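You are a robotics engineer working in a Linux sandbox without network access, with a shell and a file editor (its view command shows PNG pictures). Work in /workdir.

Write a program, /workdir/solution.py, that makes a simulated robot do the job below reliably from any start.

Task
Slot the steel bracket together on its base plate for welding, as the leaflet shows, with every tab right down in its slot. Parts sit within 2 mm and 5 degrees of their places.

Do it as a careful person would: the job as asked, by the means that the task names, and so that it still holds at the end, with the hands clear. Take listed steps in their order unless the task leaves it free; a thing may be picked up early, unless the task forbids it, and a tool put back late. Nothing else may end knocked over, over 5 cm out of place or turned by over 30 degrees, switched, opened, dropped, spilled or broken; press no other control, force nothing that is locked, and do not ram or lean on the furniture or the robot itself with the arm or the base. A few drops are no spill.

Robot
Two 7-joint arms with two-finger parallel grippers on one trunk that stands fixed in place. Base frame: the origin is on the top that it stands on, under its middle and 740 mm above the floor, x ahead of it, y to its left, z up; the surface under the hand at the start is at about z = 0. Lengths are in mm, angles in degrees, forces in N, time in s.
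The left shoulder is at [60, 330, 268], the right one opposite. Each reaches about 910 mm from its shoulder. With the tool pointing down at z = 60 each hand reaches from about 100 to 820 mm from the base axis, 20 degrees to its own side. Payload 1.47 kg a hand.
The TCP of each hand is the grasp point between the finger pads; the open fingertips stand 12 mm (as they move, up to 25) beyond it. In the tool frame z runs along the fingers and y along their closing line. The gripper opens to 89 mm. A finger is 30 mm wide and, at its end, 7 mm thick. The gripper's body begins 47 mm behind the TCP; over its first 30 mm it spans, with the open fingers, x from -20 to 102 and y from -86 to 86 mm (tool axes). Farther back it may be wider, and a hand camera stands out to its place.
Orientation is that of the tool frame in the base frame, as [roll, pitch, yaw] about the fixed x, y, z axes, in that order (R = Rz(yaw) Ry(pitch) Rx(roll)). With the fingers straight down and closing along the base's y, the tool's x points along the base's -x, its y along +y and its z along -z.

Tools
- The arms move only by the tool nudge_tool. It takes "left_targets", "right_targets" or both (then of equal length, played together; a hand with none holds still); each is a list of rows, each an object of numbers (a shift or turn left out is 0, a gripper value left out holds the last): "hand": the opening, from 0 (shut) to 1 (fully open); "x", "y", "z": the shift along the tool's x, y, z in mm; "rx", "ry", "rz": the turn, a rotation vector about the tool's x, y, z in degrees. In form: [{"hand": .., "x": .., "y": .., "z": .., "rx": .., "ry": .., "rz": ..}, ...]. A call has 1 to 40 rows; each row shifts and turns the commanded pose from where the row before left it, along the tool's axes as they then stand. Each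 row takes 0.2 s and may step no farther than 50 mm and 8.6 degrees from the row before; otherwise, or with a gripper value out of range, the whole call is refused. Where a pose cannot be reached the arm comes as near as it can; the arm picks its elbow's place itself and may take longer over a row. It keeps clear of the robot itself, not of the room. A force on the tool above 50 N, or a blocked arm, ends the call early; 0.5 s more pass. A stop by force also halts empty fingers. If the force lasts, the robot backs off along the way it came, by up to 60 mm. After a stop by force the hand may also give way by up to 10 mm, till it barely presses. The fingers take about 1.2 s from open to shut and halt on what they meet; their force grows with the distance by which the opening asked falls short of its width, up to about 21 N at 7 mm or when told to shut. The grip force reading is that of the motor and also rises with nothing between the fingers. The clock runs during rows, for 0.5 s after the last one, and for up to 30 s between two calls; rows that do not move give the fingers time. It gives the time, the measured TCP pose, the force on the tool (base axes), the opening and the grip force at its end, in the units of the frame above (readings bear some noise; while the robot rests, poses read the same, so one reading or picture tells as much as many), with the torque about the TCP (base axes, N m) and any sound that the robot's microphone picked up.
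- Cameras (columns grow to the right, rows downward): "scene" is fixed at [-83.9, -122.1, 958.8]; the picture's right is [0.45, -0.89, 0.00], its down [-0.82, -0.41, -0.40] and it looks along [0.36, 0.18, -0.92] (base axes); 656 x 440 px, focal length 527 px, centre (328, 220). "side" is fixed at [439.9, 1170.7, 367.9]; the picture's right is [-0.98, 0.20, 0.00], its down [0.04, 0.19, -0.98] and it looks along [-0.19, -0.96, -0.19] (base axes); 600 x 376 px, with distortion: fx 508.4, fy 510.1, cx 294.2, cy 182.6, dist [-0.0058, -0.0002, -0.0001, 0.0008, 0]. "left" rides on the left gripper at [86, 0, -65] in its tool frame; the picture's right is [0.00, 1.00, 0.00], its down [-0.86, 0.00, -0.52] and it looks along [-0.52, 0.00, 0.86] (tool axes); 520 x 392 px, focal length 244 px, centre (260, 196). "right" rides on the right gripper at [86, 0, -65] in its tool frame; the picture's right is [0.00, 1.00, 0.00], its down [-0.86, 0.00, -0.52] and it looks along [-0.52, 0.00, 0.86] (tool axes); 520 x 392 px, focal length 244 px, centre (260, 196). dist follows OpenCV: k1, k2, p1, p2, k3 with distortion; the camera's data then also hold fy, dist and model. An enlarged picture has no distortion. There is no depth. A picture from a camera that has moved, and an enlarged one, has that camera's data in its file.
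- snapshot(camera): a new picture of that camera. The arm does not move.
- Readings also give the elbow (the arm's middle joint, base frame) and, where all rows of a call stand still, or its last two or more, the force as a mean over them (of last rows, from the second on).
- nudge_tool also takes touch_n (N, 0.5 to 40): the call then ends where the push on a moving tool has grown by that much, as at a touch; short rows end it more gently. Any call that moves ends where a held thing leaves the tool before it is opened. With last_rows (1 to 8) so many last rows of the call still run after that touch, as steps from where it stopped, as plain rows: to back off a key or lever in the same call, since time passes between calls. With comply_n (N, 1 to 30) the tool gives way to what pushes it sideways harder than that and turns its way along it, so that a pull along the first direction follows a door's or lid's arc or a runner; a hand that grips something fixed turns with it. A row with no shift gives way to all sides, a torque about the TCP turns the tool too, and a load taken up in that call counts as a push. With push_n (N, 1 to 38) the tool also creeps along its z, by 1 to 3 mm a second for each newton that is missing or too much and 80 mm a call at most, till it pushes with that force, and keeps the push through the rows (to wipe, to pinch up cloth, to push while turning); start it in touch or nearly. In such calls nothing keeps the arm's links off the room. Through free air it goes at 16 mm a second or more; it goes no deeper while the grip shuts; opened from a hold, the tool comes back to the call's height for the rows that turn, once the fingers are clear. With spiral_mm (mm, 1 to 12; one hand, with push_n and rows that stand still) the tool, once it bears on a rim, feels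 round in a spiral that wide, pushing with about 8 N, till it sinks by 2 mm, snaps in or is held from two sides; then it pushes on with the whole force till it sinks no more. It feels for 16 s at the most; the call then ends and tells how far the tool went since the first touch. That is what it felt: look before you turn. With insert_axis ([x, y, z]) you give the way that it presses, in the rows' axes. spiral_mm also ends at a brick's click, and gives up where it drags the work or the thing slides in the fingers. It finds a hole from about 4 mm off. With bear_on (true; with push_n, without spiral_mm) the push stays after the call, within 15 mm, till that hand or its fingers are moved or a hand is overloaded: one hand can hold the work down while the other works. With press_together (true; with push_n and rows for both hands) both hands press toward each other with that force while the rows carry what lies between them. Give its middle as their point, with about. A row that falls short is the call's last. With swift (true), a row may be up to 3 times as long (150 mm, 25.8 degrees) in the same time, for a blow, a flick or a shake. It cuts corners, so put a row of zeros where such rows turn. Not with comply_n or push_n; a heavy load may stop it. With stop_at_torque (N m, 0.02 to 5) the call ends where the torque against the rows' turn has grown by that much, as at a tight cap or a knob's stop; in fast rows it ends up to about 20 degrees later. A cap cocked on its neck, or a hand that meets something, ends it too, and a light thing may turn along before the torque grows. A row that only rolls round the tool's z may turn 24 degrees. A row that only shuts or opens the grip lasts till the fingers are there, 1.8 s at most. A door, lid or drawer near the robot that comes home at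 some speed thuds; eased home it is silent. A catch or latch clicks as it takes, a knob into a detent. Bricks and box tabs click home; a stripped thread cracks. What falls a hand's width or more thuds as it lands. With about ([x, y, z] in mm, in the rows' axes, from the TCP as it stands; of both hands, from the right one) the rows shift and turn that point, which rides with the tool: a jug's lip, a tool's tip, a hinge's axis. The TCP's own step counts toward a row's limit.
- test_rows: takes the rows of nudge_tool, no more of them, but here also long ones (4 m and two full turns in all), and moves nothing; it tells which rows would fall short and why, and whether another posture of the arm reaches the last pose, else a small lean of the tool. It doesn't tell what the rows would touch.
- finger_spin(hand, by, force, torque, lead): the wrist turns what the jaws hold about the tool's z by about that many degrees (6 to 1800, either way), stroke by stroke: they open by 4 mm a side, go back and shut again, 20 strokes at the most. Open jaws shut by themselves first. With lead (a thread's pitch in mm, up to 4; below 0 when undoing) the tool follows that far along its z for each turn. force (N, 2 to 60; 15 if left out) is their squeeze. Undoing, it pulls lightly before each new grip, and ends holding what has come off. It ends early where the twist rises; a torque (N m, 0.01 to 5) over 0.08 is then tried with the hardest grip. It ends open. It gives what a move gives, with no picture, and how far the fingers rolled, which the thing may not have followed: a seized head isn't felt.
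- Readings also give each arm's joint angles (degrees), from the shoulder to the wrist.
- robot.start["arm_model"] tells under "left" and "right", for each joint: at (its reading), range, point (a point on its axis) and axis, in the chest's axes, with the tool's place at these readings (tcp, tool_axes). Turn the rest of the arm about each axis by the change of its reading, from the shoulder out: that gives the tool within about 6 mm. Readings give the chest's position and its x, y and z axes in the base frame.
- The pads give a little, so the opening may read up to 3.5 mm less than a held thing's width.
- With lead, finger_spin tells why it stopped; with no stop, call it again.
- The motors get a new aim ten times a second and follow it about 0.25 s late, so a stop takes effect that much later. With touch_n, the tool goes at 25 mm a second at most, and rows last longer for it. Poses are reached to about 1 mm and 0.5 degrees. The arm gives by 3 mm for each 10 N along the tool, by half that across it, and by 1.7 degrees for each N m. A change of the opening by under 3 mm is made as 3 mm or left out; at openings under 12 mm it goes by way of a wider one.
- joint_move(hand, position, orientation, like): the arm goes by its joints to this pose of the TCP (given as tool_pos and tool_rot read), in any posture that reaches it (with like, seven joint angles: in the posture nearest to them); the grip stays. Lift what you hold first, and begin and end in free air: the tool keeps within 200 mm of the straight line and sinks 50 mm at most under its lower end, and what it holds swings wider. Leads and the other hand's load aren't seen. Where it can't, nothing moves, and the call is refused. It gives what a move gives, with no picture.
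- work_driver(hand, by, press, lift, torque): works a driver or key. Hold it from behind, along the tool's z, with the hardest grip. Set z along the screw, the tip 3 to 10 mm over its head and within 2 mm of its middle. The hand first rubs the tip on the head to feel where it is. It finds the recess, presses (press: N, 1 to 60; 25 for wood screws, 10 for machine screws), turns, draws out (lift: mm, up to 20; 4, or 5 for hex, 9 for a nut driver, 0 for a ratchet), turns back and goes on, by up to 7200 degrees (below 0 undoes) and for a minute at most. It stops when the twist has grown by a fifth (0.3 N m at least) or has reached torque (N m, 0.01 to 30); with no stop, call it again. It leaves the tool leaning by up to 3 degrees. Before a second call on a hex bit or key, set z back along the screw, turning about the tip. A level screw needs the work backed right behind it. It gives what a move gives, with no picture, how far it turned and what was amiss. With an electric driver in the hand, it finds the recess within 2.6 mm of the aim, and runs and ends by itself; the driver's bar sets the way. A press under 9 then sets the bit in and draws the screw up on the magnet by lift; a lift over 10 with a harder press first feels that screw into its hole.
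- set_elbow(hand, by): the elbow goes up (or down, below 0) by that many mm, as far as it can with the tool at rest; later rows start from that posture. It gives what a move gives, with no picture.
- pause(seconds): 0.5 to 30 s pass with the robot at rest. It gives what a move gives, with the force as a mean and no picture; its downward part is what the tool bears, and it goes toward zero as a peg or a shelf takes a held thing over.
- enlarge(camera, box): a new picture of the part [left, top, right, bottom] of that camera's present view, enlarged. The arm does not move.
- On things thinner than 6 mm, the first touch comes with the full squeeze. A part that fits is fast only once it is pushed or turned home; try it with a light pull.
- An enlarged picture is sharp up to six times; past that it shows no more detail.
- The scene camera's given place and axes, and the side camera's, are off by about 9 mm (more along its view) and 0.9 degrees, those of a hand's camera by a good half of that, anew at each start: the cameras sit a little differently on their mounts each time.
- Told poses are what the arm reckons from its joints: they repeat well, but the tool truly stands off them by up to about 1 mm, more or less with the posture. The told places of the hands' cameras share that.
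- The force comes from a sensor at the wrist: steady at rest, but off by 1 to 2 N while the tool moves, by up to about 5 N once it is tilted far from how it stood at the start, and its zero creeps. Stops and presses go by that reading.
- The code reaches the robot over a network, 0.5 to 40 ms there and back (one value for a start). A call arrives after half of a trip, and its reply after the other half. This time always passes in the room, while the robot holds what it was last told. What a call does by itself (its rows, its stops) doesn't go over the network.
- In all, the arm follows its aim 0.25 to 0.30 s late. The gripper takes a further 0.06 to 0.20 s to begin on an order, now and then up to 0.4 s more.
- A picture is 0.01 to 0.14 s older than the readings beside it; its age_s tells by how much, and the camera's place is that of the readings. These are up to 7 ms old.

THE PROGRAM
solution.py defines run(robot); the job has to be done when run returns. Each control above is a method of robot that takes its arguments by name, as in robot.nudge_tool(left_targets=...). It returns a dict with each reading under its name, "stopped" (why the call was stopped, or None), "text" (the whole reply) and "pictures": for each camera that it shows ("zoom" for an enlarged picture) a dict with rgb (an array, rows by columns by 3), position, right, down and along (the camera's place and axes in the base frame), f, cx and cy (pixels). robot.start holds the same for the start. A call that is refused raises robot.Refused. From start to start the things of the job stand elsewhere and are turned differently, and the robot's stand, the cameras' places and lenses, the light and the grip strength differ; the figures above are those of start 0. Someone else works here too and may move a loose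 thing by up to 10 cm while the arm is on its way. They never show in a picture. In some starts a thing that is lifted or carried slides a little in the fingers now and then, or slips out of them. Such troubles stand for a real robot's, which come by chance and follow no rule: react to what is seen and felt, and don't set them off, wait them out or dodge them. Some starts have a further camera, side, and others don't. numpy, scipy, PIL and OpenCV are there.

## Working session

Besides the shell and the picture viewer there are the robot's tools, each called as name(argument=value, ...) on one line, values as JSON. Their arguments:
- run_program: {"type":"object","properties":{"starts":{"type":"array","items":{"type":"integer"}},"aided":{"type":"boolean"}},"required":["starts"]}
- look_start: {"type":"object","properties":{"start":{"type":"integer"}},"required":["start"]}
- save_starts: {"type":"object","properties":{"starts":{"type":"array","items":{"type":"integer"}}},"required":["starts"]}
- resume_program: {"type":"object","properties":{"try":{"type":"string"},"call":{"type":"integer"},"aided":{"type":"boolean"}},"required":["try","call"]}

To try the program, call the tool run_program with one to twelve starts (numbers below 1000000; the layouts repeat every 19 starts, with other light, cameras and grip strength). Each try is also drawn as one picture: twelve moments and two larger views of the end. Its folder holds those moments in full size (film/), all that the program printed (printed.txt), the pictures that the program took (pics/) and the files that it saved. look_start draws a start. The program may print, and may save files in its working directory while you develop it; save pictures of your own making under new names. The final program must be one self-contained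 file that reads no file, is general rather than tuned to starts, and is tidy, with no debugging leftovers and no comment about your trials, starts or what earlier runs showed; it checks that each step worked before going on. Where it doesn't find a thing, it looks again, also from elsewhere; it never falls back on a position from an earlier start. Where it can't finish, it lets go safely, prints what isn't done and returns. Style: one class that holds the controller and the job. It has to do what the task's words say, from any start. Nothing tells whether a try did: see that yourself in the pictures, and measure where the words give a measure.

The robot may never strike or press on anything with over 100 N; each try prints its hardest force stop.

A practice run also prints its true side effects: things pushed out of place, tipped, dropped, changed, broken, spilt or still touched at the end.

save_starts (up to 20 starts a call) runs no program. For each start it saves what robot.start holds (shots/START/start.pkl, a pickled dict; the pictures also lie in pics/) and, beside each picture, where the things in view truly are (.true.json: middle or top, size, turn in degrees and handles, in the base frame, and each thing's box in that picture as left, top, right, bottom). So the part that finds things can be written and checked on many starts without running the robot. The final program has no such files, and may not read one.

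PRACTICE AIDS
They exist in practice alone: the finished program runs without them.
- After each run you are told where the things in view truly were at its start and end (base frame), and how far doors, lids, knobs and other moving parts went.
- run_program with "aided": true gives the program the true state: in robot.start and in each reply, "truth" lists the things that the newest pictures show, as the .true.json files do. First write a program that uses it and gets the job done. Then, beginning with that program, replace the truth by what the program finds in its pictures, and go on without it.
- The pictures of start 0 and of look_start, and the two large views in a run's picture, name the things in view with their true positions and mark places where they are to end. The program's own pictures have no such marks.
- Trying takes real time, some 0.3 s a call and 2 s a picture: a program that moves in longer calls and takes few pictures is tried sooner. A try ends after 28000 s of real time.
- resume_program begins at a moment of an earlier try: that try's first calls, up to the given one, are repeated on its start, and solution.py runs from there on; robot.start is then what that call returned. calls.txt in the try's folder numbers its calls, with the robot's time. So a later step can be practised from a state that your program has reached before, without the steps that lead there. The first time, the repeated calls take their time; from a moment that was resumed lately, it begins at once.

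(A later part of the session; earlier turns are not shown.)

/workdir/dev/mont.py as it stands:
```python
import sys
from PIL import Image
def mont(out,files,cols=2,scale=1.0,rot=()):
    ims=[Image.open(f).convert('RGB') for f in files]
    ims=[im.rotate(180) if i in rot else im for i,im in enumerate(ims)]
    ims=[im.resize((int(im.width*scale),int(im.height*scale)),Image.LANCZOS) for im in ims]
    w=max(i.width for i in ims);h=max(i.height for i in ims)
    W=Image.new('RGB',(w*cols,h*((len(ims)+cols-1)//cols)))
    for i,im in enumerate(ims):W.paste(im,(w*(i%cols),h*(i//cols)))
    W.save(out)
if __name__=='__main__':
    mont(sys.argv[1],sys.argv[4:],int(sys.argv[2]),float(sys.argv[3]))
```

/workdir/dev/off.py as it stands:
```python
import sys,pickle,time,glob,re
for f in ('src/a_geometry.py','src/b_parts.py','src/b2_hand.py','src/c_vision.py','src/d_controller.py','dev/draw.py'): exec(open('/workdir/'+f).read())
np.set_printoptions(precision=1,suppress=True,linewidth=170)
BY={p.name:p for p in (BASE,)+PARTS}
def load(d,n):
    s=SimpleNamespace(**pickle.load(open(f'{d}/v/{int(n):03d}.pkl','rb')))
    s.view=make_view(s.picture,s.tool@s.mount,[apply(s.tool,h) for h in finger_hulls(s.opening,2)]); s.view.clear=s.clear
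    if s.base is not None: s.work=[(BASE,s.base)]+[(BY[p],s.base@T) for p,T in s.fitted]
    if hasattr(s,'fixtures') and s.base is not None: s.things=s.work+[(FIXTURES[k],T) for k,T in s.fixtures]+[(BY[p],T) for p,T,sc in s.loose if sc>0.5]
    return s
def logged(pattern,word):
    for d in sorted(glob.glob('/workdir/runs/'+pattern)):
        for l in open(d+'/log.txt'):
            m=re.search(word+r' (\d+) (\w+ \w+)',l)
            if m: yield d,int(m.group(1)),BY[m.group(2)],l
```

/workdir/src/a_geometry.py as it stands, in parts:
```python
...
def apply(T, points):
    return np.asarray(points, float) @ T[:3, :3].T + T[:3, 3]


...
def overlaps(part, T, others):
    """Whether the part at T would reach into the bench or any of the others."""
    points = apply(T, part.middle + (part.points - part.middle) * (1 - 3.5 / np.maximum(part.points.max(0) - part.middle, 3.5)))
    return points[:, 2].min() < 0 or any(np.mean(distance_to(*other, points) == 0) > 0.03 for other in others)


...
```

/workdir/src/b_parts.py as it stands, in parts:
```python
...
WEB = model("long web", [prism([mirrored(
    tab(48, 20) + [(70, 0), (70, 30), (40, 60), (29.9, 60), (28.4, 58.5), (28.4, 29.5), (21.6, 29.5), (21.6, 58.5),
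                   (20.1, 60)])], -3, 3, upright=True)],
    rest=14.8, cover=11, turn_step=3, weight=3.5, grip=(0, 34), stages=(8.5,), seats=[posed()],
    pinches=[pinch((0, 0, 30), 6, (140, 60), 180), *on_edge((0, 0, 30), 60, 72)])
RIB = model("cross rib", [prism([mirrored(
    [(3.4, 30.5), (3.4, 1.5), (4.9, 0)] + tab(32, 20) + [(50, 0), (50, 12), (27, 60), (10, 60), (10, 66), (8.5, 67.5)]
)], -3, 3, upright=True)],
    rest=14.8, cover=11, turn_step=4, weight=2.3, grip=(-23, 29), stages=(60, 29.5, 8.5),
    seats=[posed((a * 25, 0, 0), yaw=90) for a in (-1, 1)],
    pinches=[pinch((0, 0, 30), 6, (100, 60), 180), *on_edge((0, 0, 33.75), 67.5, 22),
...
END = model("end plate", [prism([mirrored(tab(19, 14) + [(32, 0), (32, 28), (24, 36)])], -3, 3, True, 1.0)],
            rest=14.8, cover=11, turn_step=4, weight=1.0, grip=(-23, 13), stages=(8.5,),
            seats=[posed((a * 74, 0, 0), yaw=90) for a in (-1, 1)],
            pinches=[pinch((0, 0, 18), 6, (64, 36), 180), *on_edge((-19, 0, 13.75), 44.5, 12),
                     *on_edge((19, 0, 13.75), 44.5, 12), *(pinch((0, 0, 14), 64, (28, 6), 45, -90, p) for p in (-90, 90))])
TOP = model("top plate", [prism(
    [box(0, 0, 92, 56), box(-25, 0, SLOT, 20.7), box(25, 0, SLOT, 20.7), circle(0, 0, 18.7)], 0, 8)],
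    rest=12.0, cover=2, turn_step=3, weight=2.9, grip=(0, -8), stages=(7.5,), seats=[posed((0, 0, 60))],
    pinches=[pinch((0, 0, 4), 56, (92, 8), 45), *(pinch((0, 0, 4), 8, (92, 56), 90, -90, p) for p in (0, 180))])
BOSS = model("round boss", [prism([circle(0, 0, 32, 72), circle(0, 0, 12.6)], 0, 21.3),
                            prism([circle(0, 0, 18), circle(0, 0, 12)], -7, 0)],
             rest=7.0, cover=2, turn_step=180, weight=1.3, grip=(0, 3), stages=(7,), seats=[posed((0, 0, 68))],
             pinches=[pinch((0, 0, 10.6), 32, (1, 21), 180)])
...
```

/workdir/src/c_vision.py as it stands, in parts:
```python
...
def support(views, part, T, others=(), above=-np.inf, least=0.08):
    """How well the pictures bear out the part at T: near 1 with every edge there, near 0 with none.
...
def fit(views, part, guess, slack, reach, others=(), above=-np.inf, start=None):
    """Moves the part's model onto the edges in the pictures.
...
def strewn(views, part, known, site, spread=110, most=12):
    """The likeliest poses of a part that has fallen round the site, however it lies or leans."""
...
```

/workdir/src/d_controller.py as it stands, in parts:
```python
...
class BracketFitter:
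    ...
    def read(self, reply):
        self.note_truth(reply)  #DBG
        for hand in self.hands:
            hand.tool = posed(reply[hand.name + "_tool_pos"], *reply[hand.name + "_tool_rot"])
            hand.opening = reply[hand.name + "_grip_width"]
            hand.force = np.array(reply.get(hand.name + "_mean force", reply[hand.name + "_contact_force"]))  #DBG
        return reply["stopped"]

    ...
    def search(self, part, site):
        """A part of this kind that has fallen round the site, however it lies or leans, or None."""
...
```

```bash
cd /workdir && cat > dev/story.py <<'P'
import sys,re,glob
keys=('FORCED','EVENT','search ','grip ','take_over','meet','measure','ways','no way','left the tool','SOUND')
w=int(sys.argv[2]) if len(sys.argv)>2 else 170
for d in sorted(glob.glob(f'/workdir/runs/{sys.argv[1]}*'),key=lambda d:int(d.split('start')[-1])):
    print('==',d.split('/')[-1])
    for l in open(d+'/log.txt'):
        if any(k in l for k in keys+tuple(sys.argv[3:])):
            l=re.sub(r'-?\d+\.\d*',lambda m:(f'{float(m.group()):.0f}' if abs(float(m.group()))>=10 else f'{float(m.group()):.1f}' if abs(float(m.group()))>=1 else m.group()[:5]),l.strip())
            l=re.sub(r'\s+',' ',l).replace('array','').replace('np.float64','').replace("'","")
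            print(l[:w])
P
python3 dev/story.py 015 190 spot short
```

```text
== 015_start0
57 spot rack 0.72(-) 0.29(-) 0.39(-)
57 spot rack 0.64(-)
57 spot block 0.37(-) 0.31(-) 0.31(-)
57 spot long web 0.57(0) 0.06(148) 0.06(145) 0.06(244) 0.07(145) 0.10(146)
57 spot cross rib 0.53(0) 0.56(0) -0.04(200) -0.14(190) -0.06(208)
57 spot end plate 0.53(0) 0.46(1) 0.53(0) 0.28(290) 0.15(194) 0.14(175)
57 spot top plate 0.71(0) 0.41(5) 0.33(18) 0.33(18) 0.30(24)
57 spot round boss 0.89(0) 0.21(11)
80 ways 422 [((0.3), l, 6, 24), ((1.5), l, 6, 24), ((1.6), l, 6, 24), ((1.7), l, 6, 24), ((1.8), l, 6, 24), ((1.8), l, 6, 24), ((1.8), l, 6, 24), ((1.9), l, 6, 24)]
80 grip left [ 260 215 73 -180 0. -180] tips [ 0. 0. 34] 6 24 True
94 FORCED long web [ 260 215 126 -180 -0.2 -180]
94 EVENT (long web, [263, 215, 40], 0.0, 0) (cross rib, [260, 265, 44], 0.0, 0) (end plate, [260, 315, 29], 0.0, 0)
106 search 15 3 long web 0.68 [263 215 14 0.05 -0.06 180] [260 215 15 ] (0, ([ 0.07, 0.11, -0.26]), -0.1, 0)
106 ways 422 [((0.3), l, 6, 24), ((1.5), l, 6, 24), ((1.6), l, 6, 24), ((1.7), l, 6, 24), ((1.8), l, 6, 24), ((1.8), l, 6, 24), ((1.8), l, 6, 24), ((1.9), l, 6, 24)]
106 grip left [ 263 215 73 -180 -0.06 180] tips [ 0. 0. 34] 6 24 True
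161 measure [24, 25] long web 0.70 [-0.13 0.24 -0.63 0.16 -0.08 0.2 ] (0, ([-0.17, 0.6 , -0.1 ]), 0.3, 0)
175 ways 1328 [((0.3), r, 6, 24), ((1.7), r, 6, 24), ((1.7), r, 6, 24), ((1.9), r, 6, 24), ((2.1), r, 6, 24), ((2.2), r, 6, 24), ((2.4), r, 6, 24), ((2.7), r, 6, 24)]
175 grip right [ 283 -115 68 -180 0. -180] tips [23 -0. 29] 6 24 True
190 FORCED cross rib [ 283 -115 137 -180 -0.4 -180]
190 EVENT (cross rib, [256, -115, 44], 0.0, 0) (end plate, [260, -165, 29], 0.0, 0)
202 search 29 3 cross rib 0 None [ 261 -115 15 ] False
216 search 29 5 cross rib 0.59 [ 256 -115 15 -0.04 -0.12 0.38] [ 261 -115 15 ] (0, ([-0.38, 0.29, 0.26]), 0.4, 0)
216 ways 1328 [((0.3), r, 6, 24), ((1.7), r, 6, 24), ((1.7), r, 6, 24), ((1.9), r, 6, 24), ((2.1), r, 6, 24), ((2.2), r, 6, 24), ((2.4), r, 6, 24), ((2.7), r, 6, 24)]
216 grip right [ 279 -115 68 -180 0.12 -180] tips [23 -0. 29] 6 24 True
290 measure [44, 45] cross rib 0.67 [-0.02 -0.11 -0.59 -0.1 0.03 0.37] (0, ([-0.07, -0.16, -0.12]), 0.1, 0)
305 ways 664 [((0.3), l, 6, 24), ((1.7), l, 6, 24), ((1.7), l, 6, 24), ((1.9), l, 6, 24), ((2.1), l, 6, 24), ((2.2), l, 6, 24), ((2.4), l, 6, 24), ((2.7), l, 6, 24)]
305 grip left [ 282 265 68 -180 0. -180] tips [23 -0. 29] 6 24 True
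370 measure [57, 58] cross rib 0.76 [ 0.08 0.09 -0.33 0.21 -0.02 -0.28] (0, ([-0.11, 0.74, 0.06]), -0.2, 0)
385 ways 1016 [((0.6), r, 6, 24), ((1.6), r, 6, 24), ((1.8), r, 6, 24), ((1.9), r, 6, 24), ((2.0), r, 6, 24), ((2.2), r, 6, 24), ((2.7), r, 6, 24), ((2.9), r, 6, 24)]
385 grip right [ 283 -165 52 180 0. 180] tips [23 -0. 13] 6 24 True
403 FORCED end plate [ 212 -47 142 -180 0.4 173]
403 EVENT (long web, [199, 28, 35], 83, 0) (cross rib, [202, 53, 39], -7.0, 0) (cross rib, [196, 4.0, 39], -7.0, 0) (end plate, [311, -44, 3.0], -166, 90)
416 search 62 3 end plate 0.65 [ 308 -31 2.5 -89 0.33 -166] [189 -45 15 ] (0, ([ 0.4 , -0.71, -0.27]), 0.1, 90)
416 ways 1424 [((6.4), r, 44, 56), ((6.7), r, 44, 56), ((6.7), r, 44, 56), ((6.8), r, 44, 56), ((7.0), r, 44, 56), ((7.0), r, 44, 56), ((7.1), l, 44, 56), ((7.1), r, 44, 56)]
416 grip right [ 330 -40 24 -179 0.33 -166] tips [-19 2.5 14] 44 56 False
448 meet [240 -9.7 170 -45 -1.8 0.2 ] giver [ 219 -15 194 -135 -2.0 0.1] taker [ 262 17 198 -135 1.8 -180 ] tips [23 -0. 13]
454 take_over 67 end plate 0.66 [-0.14 0.23 0.01 -1.4 -0.39 -0.09] (1, ([-1.1, 0.3 , 0.29]), 0.6, 45)
507 measure [73, 74] end plate 0.75 [-0.02 0.14 -0.09 0.34 0.12 0.08] (0, ([-0.11, 0.02, -0.29]), 0.0, 0)
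520 ways 932 [((0.5), l, 6, 24), ((1.6), l, 6, 24), ((1.8), l, 6, 24), ((1.9), l, 6, 24), ((2.0), l, 6, 24), ((2.2), l, 6, 24), ((2.7), l, 6, 24), ((2.9), l, 6, 24)]
520 grip left [ 282 315 52 180 0. -179 ] tips [23 -0. 13] 6 24 True
571 measure [82, 83] end plate 0.74 [-0.38 0.63 0.02 1.4 -0.07 -0.52] (0, ([-0.4 , 0.26, -0.81]), 0.5, 0)
585 ways 754 [((0.3), r, 56, 68), ((1.1), r, 56, 68), ((1.2), r, 56, 68), ((1.3), r, 56, 68), ((1.3), r, 56, 68), ((1.4), r, 56, 68), ((1.4), r, 56, 68), ((1.4), r, 56, 68)]
585 grip right [ 300 -247 26 180 0. 174] tips [ 0. 0. -8.0] 56 68 True
605 FORCED top plate [ 206 5.2 120 -180 0. 91]
605 EVENT (long web, [199, 29, 35], 83, 0) (cross rib, [202, 54, 39], -7.0, 0) (end plate, [190, -44, 24], -7.0, 0) (cross rib, [196, 4.0, 39], -7.0, 1) (end plate, [208, 102, 24], -7.0, 0) 
624 search 87 3 top plate 0.75 [254 -48 20 27 -10 87] [206 5.9 15 ] (1, ([-0.58, 0.67, -0.61]), 0.1, 28)
624 ways 1776 [((4.0), r, 56, 68), ((4.1), r, 56, 68), ((4.4), r, 56, 68), ((4.5), l, 56, 68), ((4.5), l, 56, 68), ((4.6), r, 56, 68), ((4.6), r, 56, 68), ((4.7), r, 56, 68)]
634 grip right [ 264 -52 41 -153 -10 87] tips [ 0. -0. 2.5] 56 68 True
677 measure [96, 97] top plate 0.77 [ 0.45 0.16 -0.19 -0.15 0.07 0.26] (0, ([-0.05, 0.23, -0.09]), 0.2, 0)
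690 ways 5856 [((1.0), r, 32, 44), ((1.2), r, 32, 44), ((1.3), r, 32, 44), ((1.4), r, 32, 44), ((1.5), r, 32, 44), ((1.7), r, 32, 44), ((1.8), r, 32, 44), ((2.0), r, 32, 44)]
690 short right [ 87 -220 35 180 0. 60] right hand would fall short: row 17, 18, 19, 20, 21, 22, 23 (row 17: the arm would meet the robots body; short by 6.0 mm and 5.0 degrees; no clear po
690 short right [ 87 -220 35 180 0. 60] right hand would fall short: row 25, 26, 27 (row 25: the arm would meet the robots body; short by 27 mm and 0.0 degrees; no clear posture reaches t
690 short right [ 87 -220 35 180 0. 45] right hand would fall short: row 17, 18, 19, 20, 21, 22, 23, 24 (row 17: the arm would meet the robots body; short by 3.0 mm and 3.0 degrees; no clea
690 short right [ 87 -220 35 180 0. 45] right hand would fall short: row 26, 27, 28 (row 26: the arm would meet the robots body; short by 24 mm and 0.0 degrees; no clear posture reaches t
690 short right [ 87 -220 35 180 0. 30] right hand would fall short: row 18, 19, 20, 21, 22, 23, 24, 25, 26 (row 18: the arm would meet the robots body; short by 5.0 mm and 5.0 degrees; no
690 short right [ 87 -220 35 180 0. 30] right hand would fall short: row 28, 29, 30 (row 28: the arm would meet the robots body; short by 9.0 mm and 0.0 degrees; no clear posture reaches th
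690 short right [ 87 -220 35 -180 0. 75] right hand would fall short: row 15, 16, 17, 18, 19, 20, 21 (row 15: the arm would meet the robots body; short by 5.0 mm and 3.0 degrees; no clear po
690 short right [ 87 -220 35 -180 0. 75] right hand would fall short: row 23, 24, 25 (row 23: the arm would meet the robots body; short by 24 mm and 0.0 degrees; no clear posture reaches t
690 short right [ 87 -220 35 180 0. 15] right hand would fall short: row 19, 20, 21, 22, 23, 24, 25, 26, 27, 28 (row 19: the arm would meet the robots body; short by 5.0 mm and 6.0 degrees;
690 short right [ 87 -220 35 180 0. 15] right hand would fall short: row 30, 31, 32 (row 30: the arm would meet the robots body; short by 14 mm and 0.0 degrees; no clear posture reaches t
690 short right [ 87 -220 35 180 0. 0.07] right hand would fall short: row 22, 23, 24, 25, 26, 27, 28, 29, 30 (row 22: the arm would meet the robots body; short by 6.0 mm and 7.0 degrees; no
690 short right [ 87 -220 35 180 0. 0.07] right hand would fall short: row 32, 33, 34 (row 32: the arm would meet the robots body; short by 40 mm and 0.0 degrees; no clear posture reaches t
690 short right [ 87 -220 35 180 0. -15] right hand would fall short: row 23, 26, 27, 28, 29, 30, 31, 32 (row 23: the arm would meet the robots body; short by 5.0 mm and 7.0 degrees; no clea
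690 short right [ 87 -220 35 180 0. -15] right hand would fall short: row 34, 35, 36 (row 34: the arm would meet the robots body; short by 53 mm and 0.0 degrees; no clear posture reaches t
690 short right [ 87 -220 35 180 0. -30] right hand would fall short: row 26, 27, 28, 29, 30, 31, 32, 33, 34 (row 26: the arm would meet the robots body; short by 5.0 mm and 6.0 degrees; no
690 short right [ 87 -220 35 180 0. -30] right hand would fall short: row 36, 37, 38 (row 36: the arm would meet the robots body; short by 55 mm and 0.0 degrees; no clear posture reaches t
690 short right [ 37 -220 192 180 -3.0 180 ] right hand would fall short: row 3, 4, 5 (row 3: the arm would meet the robots body; short by 19 mm and 2.0 degrees; no clear posture reaches the
690 short right [ 37 -220 192 180 -3.0 180 ] right hand would fall short: row 9 (row 9: the arm would meet the robots body; short by 68 mm and 0.0 degrees; no clear posture reaches the last 
690 no way right [ 37 -220 192 180 -3.0 180 ]
693 short right [ 130 -195 192 180 -3.0 30 ] right hand would fall short: row 2, 3, 4, 5, 6, 7, 8, 9, 10, 11, 12, 13, 14, 15, 16, 17, 18, 19, 20, 21 (row 2: the arm would meet the robots bod
700 short right [ 89 -227 199 180 -21 105 ] right hand would fall short: row 6, 7, 8, 9, 10, 11, 12, 13 (row 6: the arm would meet the robots body; short by 4.0 mm and 6.0 degrees; no clear 
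700 short right [ 89 -227 199 180 -21 105 ] right hand would fall short: row 18 (row 18: the arm would meet the robots body; short by 44 mm and 0.0 degrees; no clear posture reaches the last
700 no way right [ 89 -227 199 180 -21 105 ]
703 search 99 3 round boss 0.62 [ 86 -220 27 -179 0.41 -150 ] [ 87 -220 15 ] (4, ([-0.96, -0.23, 4.7]), -20, 0)
703 ways 5568 [((4.9), r, 32, 44), ((5.1), r, 32, 44), ((5.1), r, 32, 44), ((5.2), r, 32, 44), ((5.2), r, 32, 44), ((5.2), r, 32, 44), ((5.3), r, 32, 44), ((5.3), r, 32, 44)]
703 short right [ 86 -220 35 179 0.24 60] right hand would fall short: row 2, 3, 4, 5, 6 (row 2: the arm would meet the robots body; short by 29 mm and 5.0 degrees; no clear posture reaches
703 short right [ 86 -220 35 179 0.24 60] right hand would fall short: row 8, 9, 10 (row 8: the arm would meet the robots body; short by 26 mm and 0.0 degrees; no clear posture reaches the
703 short right [ 86 -220 35 179 -0.08 45 ] right hand would fall short: row 2, 3, 4, 5, 6, 7 (row 2: the arm would meet the robots body; short by 18 mm and 4.0 degrees; no clear posture rea
703 short right [ 86 -220 35 179 -0.08 45 ] right hand would fall short: row 9, 10, 11 (row 9: the arm would meet the robots body; short by 27 mm and 0.0 degrees; no clear posture reaches th
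703 short right [ 86 -220 41 179 0.24 60] right hand would fall short: row 2, 3, 4, 5, 6 (row 2: the arm would meet the robots body; short by 29 mm and 5.0 degrees; no clear posture reaches
703 short right [ 86 -220 41 179 0.24 60] right hand would fall short: row 8, 9, 10 (row 8: the arm would meet the robots body; short by 26 mm and 0.0 degrees; no clear posture reaches the
703 short right [ 86 -220 35 179 -0.41 30 ] right hand would fall short: row 2, 3, 4, 5, 6, 7, 8, 9 (row 2: the arm would meet the robots body; short by 7.0 mm and 3.0 degrees; no clear post
703 short right [ 86 -220 35 179 -0.41 30 ] right hand would fall short: row 11, 12, 13 (row 11: the arm would meet the robots body; short by 26 mm and 0.0 degrees; no clear posture reaches 
703 short right [ 84 -223 35 179 0.24 60] right hand would fall short: row 2, 3, 4, 5, 6 (row 2: the arm would meet the robots body; short by 30 mm and 5.0 degrees; no clear posture reaches
703 short right [ 84 -223 35 179 0.24 60] right hand would fall short: row 8, 9, 10 (row 8: the arm would meet the robots body; short by 29 mm and 0.0 degrees; no clear posture reaches the
703 short right [ 88 -217 35 179 0.24 60] right hand would fall short: row 2, 3, 4, 5, 6 (row 2: the arm would meet the robots body; short by 27 mm and 5.0 degrees; no clear posture reaches
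703 short right [ 88 -217 35 179 0.24 60] right hand would fall short: row 8, 9, 10 (row 8: the arm would meet the robots body; short by 24 mm and 0.0 degrees; no clear posture reaches the
703 short right [ 86 -220 41 179 -0.08 45 ] right hand would fall short: row 2, 3, 4, 5, 6, 7 (row 2: the arm would meet the robots body; short by 18 mm and 4.0 degrees; no clear posture rea
703 short right [ 86 -220 41 179 -0.08 45 ] right hand would fall short: row 9, 10, 11 (row 9: the arm would meet the robots body; short by 27 mm and 0.0 degrees; no clear posture reaches th
703 short right [ 86 -220 44 179 0.24 60] right hand would fall short: row 2, 3, 4, 5, 6 (row 2: the arm would meet the robots body; short by 29 mm and 5.0 degrees; no clear posture reaches
703 short right [ 86 -220 44 179 0.24 60] right hand would fall short: row 8, 9, 10 (row 8: the arm would meet the robots body; short by 26 mm and 0.0 degrees; no clear posture reaches the
703 short right [ 48 -252 192 180 -3.0 -140 ] right hand would fall short: row 2, 3, 4, 5, 6, 7, 8, 9, 23 (row 2: the arm would meet the robots body; short by 4.0 mm and 7.0 degrees; no clea
703 short right [ 48 -252 192 180 -3.0 -140 ] right hand would fall short: row 27, 28 (row 27: the arm would meet the robots body; short by 16 mm and 0.0 degrees; no clear posture reaches th
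703 no way right [ 48 -252 192 180 -3.0 -140 ]
713 short right [ 92 -225 199 180 -21 145 ] right hand would fall short: row 8, 9, 10, 11, 12, 13 (row 8: the arm would meet the robots body; short by 4.0 mm and 6.0 degrees; no clear postur
713 short right [ 92 -225 199 180 -21 145 ] right hand would fall short: row 18 (row 18: the arm would meet the robots body; short by 59 mm and 0.0 degrees; no clear posture reaches the last
713 no way right [ 92 -225 199 180 -21 145 ]
715 search 102 3 round boss 0.12 [ 116 -295 12 -62 -29 106] [ 86 -220 15 ] (81, ([ 24, -78, -0.24]), 56, 0)
715 short right [ 124 -234 195 180 -6.0 -20 ] right hand would fall short: row 2, 3, 4, 5, 6, 7, 8, 9, 10 (row 2: the arm would meet the robots body; short by 3.0 mm and 8.0 degrees; no clea
715 short right [ 124 -234 195 180 -6.0 -20 ] right hand would fall short: row 24 (row 24: the arm would meet the robots body; short by 40 mm and 0.0 degrees; no clear posture reaches the la
715 no way right [ 124 -234 195 180 -6.0 -20 ]
721 short right [ 69 -267 192 180 -3.0 -110 ] right hand would fall short: row 2, 3, 4, 5, 6, 7, 8, 9, 10, 11, 12, 13, 14, 15, 16, 17 (row 2: the arm would meet the robots body; short by 3.0
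721 short right [ 69 -267 192 180 -3.0 -110 ] right hand would fall short: row 35, 36 (row 35: the arm would meet the robots body; short by 16 mm and 0.0 degrees; no clear posture reaches th
721 no way right [ 69 -267 192 180 -3.0 -110 ]
722 search 102 5 round boss 0.69 [ 87 -221 25 -162 7.8 163] [ 86 -220 15 ] (4, ([-0.13, -2.9, 3.6]), -67, 0)
722 ways 5004 [((5.4), r, 32, 44), ((5.5), r, 32, 44), ((5.6), r, 32, 44), ((5.6), r, 32, 44), ((5.7), r, 32, 44), ((5.8), r, 32, 44), ((5.8), r, 32, 44), ((5.8), r, 32, 44)]
722 short right [ 86 -218 34 168 0.4 58] right hand would fall short: row 2, 3, 4, 5, 6, 7, 8, 9, 10, 11, 12, 13 (row 2: the arm would meet the robots body; short by 7.0 mm and 6.0 degrees;
722 short right [ 86 -218 34 168 0.4 58] right hand would fall short: row 17, 18 (row 17: the arm would meet the robots body; short by 63 mm and 0.0 degrees; another posture of the arm rea
722 short right [ 83 -221 40 168 0.4 58] right hand would fall short: row 2, 3, 4, 5, 6, 7, 8, 9, 10, 11, 12, 13 (row 2: the arm would meet the robots body; short by 7.0 mm and 6.0 degrees;
< truncated lines 111-195 >
...d fall short: row 34, 35, 36 (row 34: the arm would meet the robots body; short by 51 mm and 0.0 degrees; no clear posture reaches t
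800 short right [ 87 -220 35 180 0. -30 ] right hand would fall short: row 26, 27, 28, 29, 30, 31, 32, 33, 34 (row 26: the arm would meet the robots body; short by 4.0 mm and 6.0 degrees; no
800 short right [ 87 -220 35 180 0. -30 ] right hand would fall short: row 36, 37, 38 (row 36: the arm would meet the robots body; short by 54 mm and 0.0 degrees; no clear posture reaches t
800 short right [ 41 -237 192 180 -3.0 -160 ] right hand would fall short: row 5, 6, 7 (row 5: the arm would meet the robots body; short by 5.0 mm and 1.0 degrees; no clear posture reaches t
800 short right [ 41 -237 192 180 -3.0 -160 ] right hand would fall short: row 12 (row 12: the arm would meet the robots body; short by 62 mm and 0.0 degrees; no clear posture reaches the la
800 no way right [ 41 -237 192 180 -3.0 -160 ]
803 short right [ 119 -182 192 180 -3.0 50 ] right hand would fall short: row 2, 3, 4, 5, 6, 7, 8, 9, 10, 11, 12, 13, 14, 15, 16, 17, 18, 19, 20 (row 2: the arm would meet the robots body; s
810 short right [ 92 -226 199 180 -21 125 ] right hand would fall short: row 7, 8, 9, 10, 11, 12, 13 (row 7: the arm would meet the robots body; short by 2.0 mm and 3.0 degrees; no clear pos
810 short right [ 92 -226 199 180 -21 125 ] right hand would fall short: row 18 (row 18: the arm would meet the robots body; short by 65 mm and 0.0 degrees; no clear posture reaches the last
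810 no way right [ 92 -226 199 180 -21 125 ]
813 search 122 3 round boss 0.61 [ 86 -220 28 179 -0.1 53] [ 87 -220 15 ] (5, ([-0.77, 0.03, 5.7 ]), 2.8, 0)
813 ways 5736 [((5.0), r, 32, 44), ((5.0), r, 32, 44), ((5.1), r, 32, 44), ((5.2), r, 32, 44), ((5.2), r, 32, 44), ((5.3), r, 32, 44), ((5.3), r, 32, 44), ((5.3), r, 32, 44)]
813 short right [ 86 -220 36 179 -0.1 53] right hand would fall short: row 2, 3, 4, 5, 6, 7, 8, 9, 10 (row 2: the arm would meet the robots body; short by 9.0 mm and 5.0 degrees; no clear po
813 short right [ 86 -220 36 179 -0.1 53] right hand would fall short: row 13, 14, 15 (row 13: the arm would meet the robots body; short by 27 mm and 0.0 degrees; no clear posture reaches t
813 short right [ 86 -220 36 179 0.19 68] right hand would fall short: row 2, 3, 4, 5, 6, 7, 8 (row 2: the arm would meet the robots body; short by 14 mm and 5.0 degrees; no clear posture r
813 short right [ 86 -220 36 179 0.19 68] right hand would fall short: row 11, 12, 13 (row 11: the arm would meet the robots body; short by 27 mm and 0.0 degrees; no clear posture reaches t
813 short right [ 86 -220 36 179 -0.38 38] right hand would fall short: row 2, 3, 4, 5, 6, 7, 8, 9, 10, 11, 12 (row 2: the arm would meet the robots body; short by 5.0 mm and 5.0 degrees; no
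813 short right [ 86 -220 36 179 -0.38 38] right hand would fall short: row 15, 16, 17 (row 15: the arm would meet the robots body; short by 27 mm and 0.0 degrees; no clear posture reaches t
813 short right [ 86 -220 42 179 -0.1 53] right hand would fall short: row 2, 3, 4, 5, 6, 7, 8, 9, 10 (row 2: the arm would meet the robots body; short by 9.0 mm and 5.0 degrees; no clear po
813 short right [ 86 -220 42 179 -0.1 53] right hand would fall short: row 13, 14, 15 (row 13: the arm would meet the robots body; short by 27 mm and 0.0 degrees; no clear posture reaches t
813 short right [ 86 -220 42 179 0.19 68] right hand would fall short: row 2, 3, 4, 5, 6, 7, 8 (row 2: the arm would meet the robots body; short by 14 mm and 5.0 degrees; no clear posture r
813 short right [ 86 -220 42 179 0.19 68] right hand would fall short: row 11, 12, 13 (row 11: the arm would meet the robots body; short by 27 mm and 0.0 degrees; no clear posture reaches t
813 short right [ 87 -216 36 179 0.19 68] right hand would fall short: row 2, 3, 4, 5, 6, 7, 8 (row 2: the arm would meet the robots body; short by 14 mm and 5.0 degrees; no clear posture r
813 short right [ 87 -216 36 179 0.19 68] right hand would fall short: row 11, 12, 13 (row 11: the arm would meet the robots body; short by 25 mm and 0.0 degrees; no clear posture reaches t
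813 short right [ 86 -220 36 179 -0.63 23] right hand would fall short: row 2, 3, 4, 5, 6, 7, 8, 9, 10, 11, 12, 13, 14 (row 2: the arm would meet the robots body; short by 4.0 mm and 4.0 deg
813 short right [ 86 -220 36 179 -0.63 23] right hand would fall short: row 17, 18, 19 (row 17: the arm would meet the robots body; short by 27 mm and 0.0 degrees; no clear posture reaches t
813 short right [ 84 -223 36 179 -0.1 53] right hand would fall short: row 2, 3, 4, 5, 6, 7, 8, 9, 10 (row 2: the arm would meet the robots body; short by 10 mm and 6.0 degrees; no clear po
813 short right [ 84 -223 36 179 -0.1 53] right hand would fall short: row 13, 14, 15 (row 13: the arm would meet the robots body; short by 30 mm and 0.0 degrees; no clear posture reaches t
813 short right [ 88 -217 36 179 -0.1 53] right hand would fall short: row 2, 3, 4, 5, 6, 7, 8, 9, 10 (row 2: the arm would meet the robots body; short by 7.0 mm and 4.0 degrees; no clear po
813 short right [ 88 -217 36 179 -0.1 53] right hand would fall short: row 13, 14, 15 (row 13: the arm would meet the robots body; short by 25 mm and 0.0 degrees; no clear posture reaches t
813 short right [ 37 -220 192 180 -3.0 180 ] right hand would fall short: row 2, 3, 4, 5 (row 2: the arm would meet the robots body; short by 6.0 mm and 7.0 degrees; no clear posture reaches
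813 short right [ 37 -220 192 180 -3.0 180 ] right hand would fall short: row 20 (row 20: the arm would meet the robots body; short by 81 mm and 0.0 degrees; no clear posture reaches the las
813 no way right [ 37 -220 192 180 -3.0 180 ]
823 short right [ 88 -227 199 180 -21 105 ] right hand would fall short: row 6, 7, 8, 9, 10, 11, 12, 13 (row 6: the arm would meet the robots body; short by 4.0 mm and 6.0 degrees; no clear 
823 short right [ 88 -227 199 180 -21 105 ] right hand would fall short: row 18 (row 18: the arm would meet the robots body; short by 46 mm and 0.0 degrees; no clear posture reaches the last
823 no way right [ 88 -227 199 180 -21 105 ]
826 search 125 3 round boss 0.04 [ 90 -267 16 -39 46 -161] [ 86 -220 15 ] (52, ([ 0.75, -52, 4.9]), -31, 0)
826 short right [ 124 -234 195 180 -6.0 -20 ] right hand would fall short: row 4, 8, 9, 10, 11 (row 4: the arm would meet the robots body; short by 3.0 mm and 7.0 degrees; no clear posture r
826 short right [ 124 -234 195 180 -6.0 -20 ] right hand would fall short: row 16 (row 16: the arm would meet the robots body; short by 40 mm and 0.0 degrees; no clear posture reaches the la
826 no way right [ 124 -234 195 180 -6.0 -20 ]
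832 short right [ 69 -266 192 180 -3.0 -110 ] right hand would fall short: row 3, 5, 6, 7, 8, 9, 10, 11, 12, 13, 14, 15, 16, 17, 18, 19, 20, 21 (row 3: the arm would meet the robots body; sh
832 short right [ 69 -266 192 180 -3.0 -110 ] right hand would fall short: row 25, 26 (row 25: the arm would meet the robots body; short by 14 mm and 0.0 degrees; no clear posture reaches th
832 no way right [ 69 -266 192 180 -3.0 -110 ]
834 search 125 5 round boss 0.09 [ 117 -295 13 -66 4.0 123] [ 86 -220 15 ] (82, ([ 25, -79, 0.77]), 73, 0)
856 spot round boss 0.88(0) 0.16(12) 0.18(165)
863 ways 5856 [((1.0), r, 32, 44), ((1.2), r, 32, 44), ((1.3), r, 32, 44), ((1.4), r, 32, 44), ((1.5), r, 32, 44), ((1.7), r, 32, 44), ((1.8), r, 32, 44), ((2.0), r, 32, 44)]
863 short right [ 87 -220 35 180 0. 60] right hand would fall short: row 17, 18, 19, 20, 21, 22, 23 (row 17: the arm would meet the robots body; short by 6.0 mm and 4.0 degrees; no clear po
863 short right [ 87 -220 35 180 0. 60] right hand would fall short: row 25, 26, 27 (row 25: the arm would meet the robots body; short by 27 mm and 0.0 degrees; no clear posture reaches t
863 short right [ 87 -220 35 180 0. 45] right hand would fall short: row 17, 18, 19, 20, 21, 22, 23, 24 (row 17: the arm would meet the robots body; short by 4.0 mm and 3.0 degrees; no clea
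863 short right [ 87 -220 35 180 0. 45] right hand would fall short: row 26, 27, 28 (row 26: the arm would meet the robots body; short by 24 mm and 0.0 degrees; no clear posture reaches t
863 short right [ 87 -220 35 180 0. 30] right hand would fall short: row 18, 19, 20, 21, 22, 23, 24, 25, 26 (row 18: the arm would meet the robots body; short by 6.0 mm and 6.0 degrees; no
863 short right [ 87 -220 35 180 0. 30] right hand would fall short: row 28, 29, 30 (row 28: the arm would meet the robots body; short by 9.0 mm and 0.0 degrees; no clear posture reaches th
863 short right [ 87 -220 35 180 0. 75] right hand would fall short: row 15, 16, 17, 18, 19, 20, 21 (row 15: the arm would meet the robots body; short by 5.0 mm and 3.0 degrees; no clear po
863 short right [ 87 -220 35 180 0. 75] right hand would fall short: row 23, 24, 25 (row 23: the arm would meet the robots body; short by 24 mm and 0.0 degrees; no clear posture reaches t
863 short right [ 87 -220 35 180 0. 15] right hand would fall short: row 19, 20, 21, 22, 23, 24, 25, 26, 27, 28 (row 19: the arm would meet the robots body; short by 6.0 mm and 7.0 degrees;
863 short right [ 87 -220 35 180 0. 15] right hand would fall short: row 30, 31, 32 (row 30: the arm would meet the robots body; short by 14 mm and 0.0 degrees; no clear posture reaches t
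863 short right [ 87 -220 35 180 0. 0.08] right hand would fall short: row 20, 21, 22, 23, 24, 25, 26, 27, 28, 29, 30 (row 20: the arm would meet the robots body; short by 5.0 mm and 6.0 deg
863 short right [ 87 -220 35 180 0. 0.08] right hand would fall short: row 32, 33, 34 (row 32: the arm would meet the robots body; short by 40 mm and 0.0 degrees; no clear posture reaches t
863 short right [ 87 -220 35 180 0. -15] right hand would fall short: row 23, 26, 27, 28, 29, 30, 31, 32 (row 23: the arm would meet the robots body; short by 5.0 mm and 6.0 degrees; no clea
863 short right [ 87 -220 35 180 0. -15] right hand would fall short: row 34, 35, 36 (row 34: the arm would meet the robots body; short by 53 mm and 0.0 degrees; no clear posture reaches t
863 short right [ 87 -220 35 180 0. -30] right hand would fall short: row 26, 27, 28, 29, 30, 31, 32, 33, 34 (row 26: the arm would meet the robots body; short by 5.0 mm and 6.0 degrees; no
863 short right [ 87 -220 35 180 0. -30] right hand would fall short: row 36, 37, 38 (row 36: the arm would meet the robots body; short by 55 mm and 0.0 degrees; no clear posture reaches t
863 short right [ 40 -237 192 180 -3.0 -160 ] right hand would fall short: row 5, 6, 7 (row 5: the arm would meet the robots body; short by 5.0 mm and 1.0 degrees; no clear posture reaches t
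863 short right [ 40 -237 192 180 -3.0 -160 ] right hand would fall short: row 12 (row 12: the arm would meet the robots body; short by 64 mm and 0.0 degrees; no clear posture reaches the la
863 no way right [ 40 -237 192 180 -3.0 -160 ]
865 short right [ 119 -182 192 180 -3.0 50 ] right hand would fall short: row 2, 3, 4, 5, 6, 7, 8, 9, 10, 11, 12, 13, 14, 15, 16, 17, 18, 19, 20 (row 2: the arm would meet the robots body; s
873 short right [ 91 -226 199 180 -21 125 ] right hand would fall short: row 7, 8, 9, 10, 11, 12, 13 (row 7: the arm would meet the robots body; short by 2.0 mm and 3.0 degrees; no clear pos
873 short right [ 91 -226 199 180 -21 125 ] right hand would fall short: row 18 (row 18: the arm would meet the robots body; short by 67 mm and 0.0 degrees; no clear posture reaches the last
873 no way right [ 91 -226 199 180 -21 125 ]
876 search 135 3 round boss 0.60 [ 87 -220 28 -179 0.3 -141] [ 87 -220 15 ] (6, ([-0.37, -0. , 6.2 ]), -11, 0)
876 ways 5832 [((5.0), r, 32, 44), ((5.0), r, 32, 44), ((5.1), r, 32, 44), ((5.2), r, 32, 44), ((5.3), r, 32, 44), ((5.3), r, 32, 44), ((5.3), r, 32, 44), ((5.3), r, 32, 44)]
876 short right [ 86 -220 37 179 -0.1 54] right hand would fall short: row 2, 3, 4, 5, 6, 7, 8, 9, 10 (row 2: the arm would meet the robots body; short by 8.0 mm and 5.0 degrees; no clear po
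876 short right [ 86 -220 37 179 -0.1 54] right hand would fall short: row 13, 14, 15 (row 13: the arm would meet the robots body; short by 29 mm and 0.0 degrees; no clear posture reaches t
876 short right [ 86 -220 37 179 0.1 69] right hand would fall short: row 2, 3, 4, 5, 6, 7, 8 (row 2: the arm would meet the robots body; short by 13 mm and 4.0 degrees; no clear posture r
876 short right [ 86 -220 37 179 0.1 69] right hand would fall short: row 11, 12, 13 (row 11: the arm would meet the robots body; short by 28 mm and 0.0 degrees; no clear posture reaches t
876 short right [ 86 -220 37 179 -0.3 39] right hand would fall short: row 2, 3, 4, 5, 6, 7, 8, 9, 10, 11, 12 (row 2: the arm would meet the robots body; short by 6.0 mm and 5.0 degrees; no 
876 short right [ 86 -220 37 179 -0.3 39] right hand would fall short: row 15, 16, 17 (row 15: the arm would meet the robots body; short by 29 mm and 0.0 degrees; no clear posture reaches t
876 short right [ 86 -220 43 179 -0.1 54] right hand would fall short: row 2, 3, 4, 5, 6, 7, 8, 9, 10 (row 2: the arm would meet the robots body; short by 8.0 mm and 5.0 degrees; no clear po
876 short right [ 86 -220 43 179 -0.1 54] right hand would fall short: row 13, 14, 15 (row 13: the arm would meet the robots body; short by 29 mm and 0.0 degrees; no clear posture reaches t
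876 short right [ 86 -220 43 179 0.1 69] right hand would fall short: row 2, 3, 4, 5, 6, 7, 8 (row 2: the arm would meet the robots body; short by 13 mm and 4.0 degrees; no clear posture r
876 short right [ 86 -220 43 179 0.1 69] right hand would fall short: row 11, 12, 13 (row 11: the arm would meet the robots body; short by 28 mm and 0.0 degrees; no clear posture reaches t
876 short right [ 86 -220 37 179 -0.47 24] right hand would fall short: row 2, 3, 4, 5, 6, 7, 8, 9, 10, 11, 12, 13 (row 2: the arm would meet the robots body; short by 6.0 mm and 6.0 degrees
876 short right [ 86 -220 37 179 -0.47 24] right hand would fall short: row 16, 17, 18 (row 16: the arm would meet the robots body; short by 28 mm and 0.0 degrees; no clear posture reaches t
876 short right [ 84 -223 37 179 -0.1 54] right hand would fall short: row 2, 3, 4, 5, 6, 7, 8, 9, 10 (row 2: the arm would meet the robots body; short by 9.0 mm and 5.0 degrees; no clear po
876 short right [ 84 -223 37 179 -0.1 54] right hand would fall short: row 13, 14, 15 (row 13: the arm would meet the robots body; short by 30 mm and 0.0 degrees; no clear posture reaches t
876 short right [ 89 -217 37 179 -0.1 54] right hand would fall short: row 2, 3, 4, 5, 6, 7, 8, 9, 10 (row 2: the arm would meet the robots body; short by 8.0 mm and 4.0 degrees; no clear po
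876 short right [ 89 -217 37 179 -0.1 54] right hand would fall short: row 13, 14, 15 (row 13: the arm would meet the robots body; short by 25 mm and 0.0 degrees; no clear posture reaches t
```

```bash
cd /workdir && cat > dev/s2.py <<'P'
exec(open('/workdir/dev/off.py').read())
from multiprocessing import Pool
NM={'long web':WEB,'cross rib':RIB,'end plate':END,'top plate':TOP,'round boss':BOSS}
def cases(pattern):
    out=[]
    for d in sorted(glob.glob('/workdir/runs/'+pattern)):
        seen=set()
        for l in open(d+'/log.txt'):
            m=re.search(r' search (\d+) (\d) (\w+ \w+) .*?\[([^]]*)\] (\(|False)',l)
            if m and m.group(2)=='3':
                site=np.array([float(v) for v in re.findall(r'\[([^]]*)\] (?:\(|False)',l)[0].split()])
                out.append((d,int(m.group(1)),m.group(3),site))
    return out
def truth_of(S,part,site):
    ts=[t for s in S for t in s.truth if NM.get(t['name']) is part]
    return min(ts,key=lambda t:np.linalg.norm(np.array(t['centre'][:2])-site[:2])) if ts else None
def one(c,verbose=False):
    d,n,name,site=c; part=NM[name]
    S=[load(d,n+k) for k in range(3)]; views=[s.view for s in S]; known=S[0].things
    t0=time.time(); H=strewn(views,part,known,site); t1=time.time()
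    ts=[t for s in S for t in s.truth if NM.get(t['name']) is part]
    rows=[]
    for T0 in H:
        T=fit(views,part,T0,(4,4,4,6,6,6),3,known)
        err=min([np.linalg.norm(apply(T,part.middle)-t['centre']) for t in ts],default=-1)
        rows.append((support(views,part,T,known,least=.5),overlaps(part,T,known),err,T,T0))
    if verbose:
        for s,o,e,T,T0 in rows: print(f'{s:.2f}',o,f'{e:.1f}',apply(T,part.middle),T[2,:3],apply(T0,part.middle),T0[2,:3])
    ok=[r for r in rows if not r[1]]
    b=max(ok,key=first_of) if ok else None
    wrong=max([r[0] for r in ok if r[2]>3],default=0)
    return f"{d.split('/')[-1]} {n} {name} best {b[0] if b else 0:.2f} err {b[2] if b else -1:.1f} up{b[3][2,:3] if b else ''} hits {sum(r[2]<2 for r in ok)}/{sum(r[2]<2 for r in rows)} wrong {wrong:.2f} t {t1-t0:.0f}"
if __name__=='__main__':
    C=cases(sys.argv[1])
    if len(sys.argv)>2:
        for c in C:
            if str(c[1]) in sys.argv[2:]: print(one(c,True))
    else:
        cv2.setNumThreads(1)
        with Pool(4) as p:
            for r in p.map(one,C): print(r)
P
nproc; python3 dev/s2.py '015*' 29 99; python3 dev/mont.py /tmp/a.png 3 0.5 runs/015_start0/v/{029,030,031,099,100,101}.jpg
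```

```text
2
0.11 True 38.5 [ 264.1 -123.8    7.4] [-0.3  0.9  0.4] [ 265.5 -124.5    5.6] [-0.2  0.9  0.3]
0.09 True 41.5 [ 266.7 -124.5    5.1] [-0.   0.9  0.4] [ 266.7 -124.4    6. ] [-0.1  0.9  0.3]
0.07 True 31.8 [ 269.7 -125.8   17.4] [0.1 1.  0.3] [ 270.  -125.2   14.3] [-0.   1.   0.2]
0.09 True 40.3 [ 267.  -124.7    6.5] [-0.   0.9  0.4] [ 268.4 -126.3   10.6] [0.  1.  0.3]
0.03 True 41.2 [ 261.3 -122.2    3.8] [-0.1 -1.   0.3] [ 260.9 -123.2    4.3] [-0.1 -1.   0.2]
0.02 True 36.2 [ 258.2 -124.2    9. ] [-0.1 -0.9  0.3] [ 260.4 -123.6    7.3] [-0.1 -0.9  0.3]
0.12 True 32.4 [ 269.4 -126.    16.6] [0.  1.  0.1] [ 270.  -125.5   11.3] [-0.1  1.   0.1]
0.00 True 42.8 [ 267.6 -120.5    3.2] [-0.4  0.9 -0.1] [ 266.9 -122.     2.7] [-0.3  1.  -0.1]
0.01 True 41.0 [ 252.7 -123.1    4. ] [-0. -1. -0.] [ 252.5 -122.7    0.2] [-0.1 -1.  -0.1]
0.11 True 38.8 [ 271.6 -124.6    9.8] [-0.1 -0.9  0.5] [ 271.  -123.1   11.6] [-0.1 -0.9  0.4]
-0.02 True 33.9 [ 271.2 -130.6   18.1] [0.1 1.  0.1] [ 271.5 -128.9   20.4] [0.  1.  0.1]
0.04 True 38.7 [ 258.9 -124.3    6.5] [ 0. -1. -0.] [ 258.7 -124.6    6. ] [ 0. -1.  0.]
015_start0 29 cross rib best 0.00 err -1.0 up hits 0/0 wrong 0.00 t 5
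0.05 True 57.3 [  80.5 -276.6    9.1] [-0.7 -0.4  0.5] [  80.3 -275.3    9.9] [-0.8 -0.4  0.5]
0.10 True 58.0 [  74.7 -276.     6.1] [-0.7 -0.5  0.5] [  74.8 -274.4    8.3] [-0.7 -0.5  0.5]
0.18 True 57.3 [  68.6 -273.7    7.1] [-0.9  0.1  0.4] [  69.8 -272.8    8.8] [-0.9  0.1  0.4]
0.62 False 4.8 [  86.  -220.2   19.7] [-0. -0. -1.] [  86.4 -220.7   19.6] [ 0.  -0.1 -1. ]
0.08 True 64.1 [  49.8 -272.2   12.5] [-0.5 -0.8  0.3] [  52.  -271.    15.1] [-0.5 -0.8  0.3]
0.11 True 56.1 [  71.8 -273.6    8. ] [-0.6 -0.7  0.4] [  72.4 -271.6   13.3] [-0.6 -0.7  0.4]
0.09 True 65.2 [  58.4 -275.9   -2.4] [-0.   0.9  0.3] [  59.  -273.2    6.1] [-0.   0.9  0.4]
0.14 False 53.0 [  77.9 -272.2   13.5] [-0.7  0.5  0.5] [  80.3 -271.6   16.1] [-0.7  0.5  0.5]
0.13 True 63.4 [  53.3 -273.2    7.4] [-0.6  0.7  0.4] [  53.  -272.7    8.8] [-0.6  0.7  0.4]
0.09 True 72.2 [  43.3 -276.5    4.4] [0.  0.9 0.3] [  45.  -276.6    3.8] [0.  1.  0.3]
0.12 True 44.7 [  77.1 -261.5    1.6] [ 0.4 -0.8 -0.4] [  76.  -260.4    2.9] [ 0.4 -0.8 -0.4]
-0.01 True 60.1 [  72.  -277.     3.4] [-0.8  0.3 -0.5] [  72.5 -275.9    7.1] [-0.8  0.3 -0.5]
015_start0 99 round boss best 0.62 err 4.8 up[-0. -0. -1.] hits 0/0 wrong 0.62 t 4
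```

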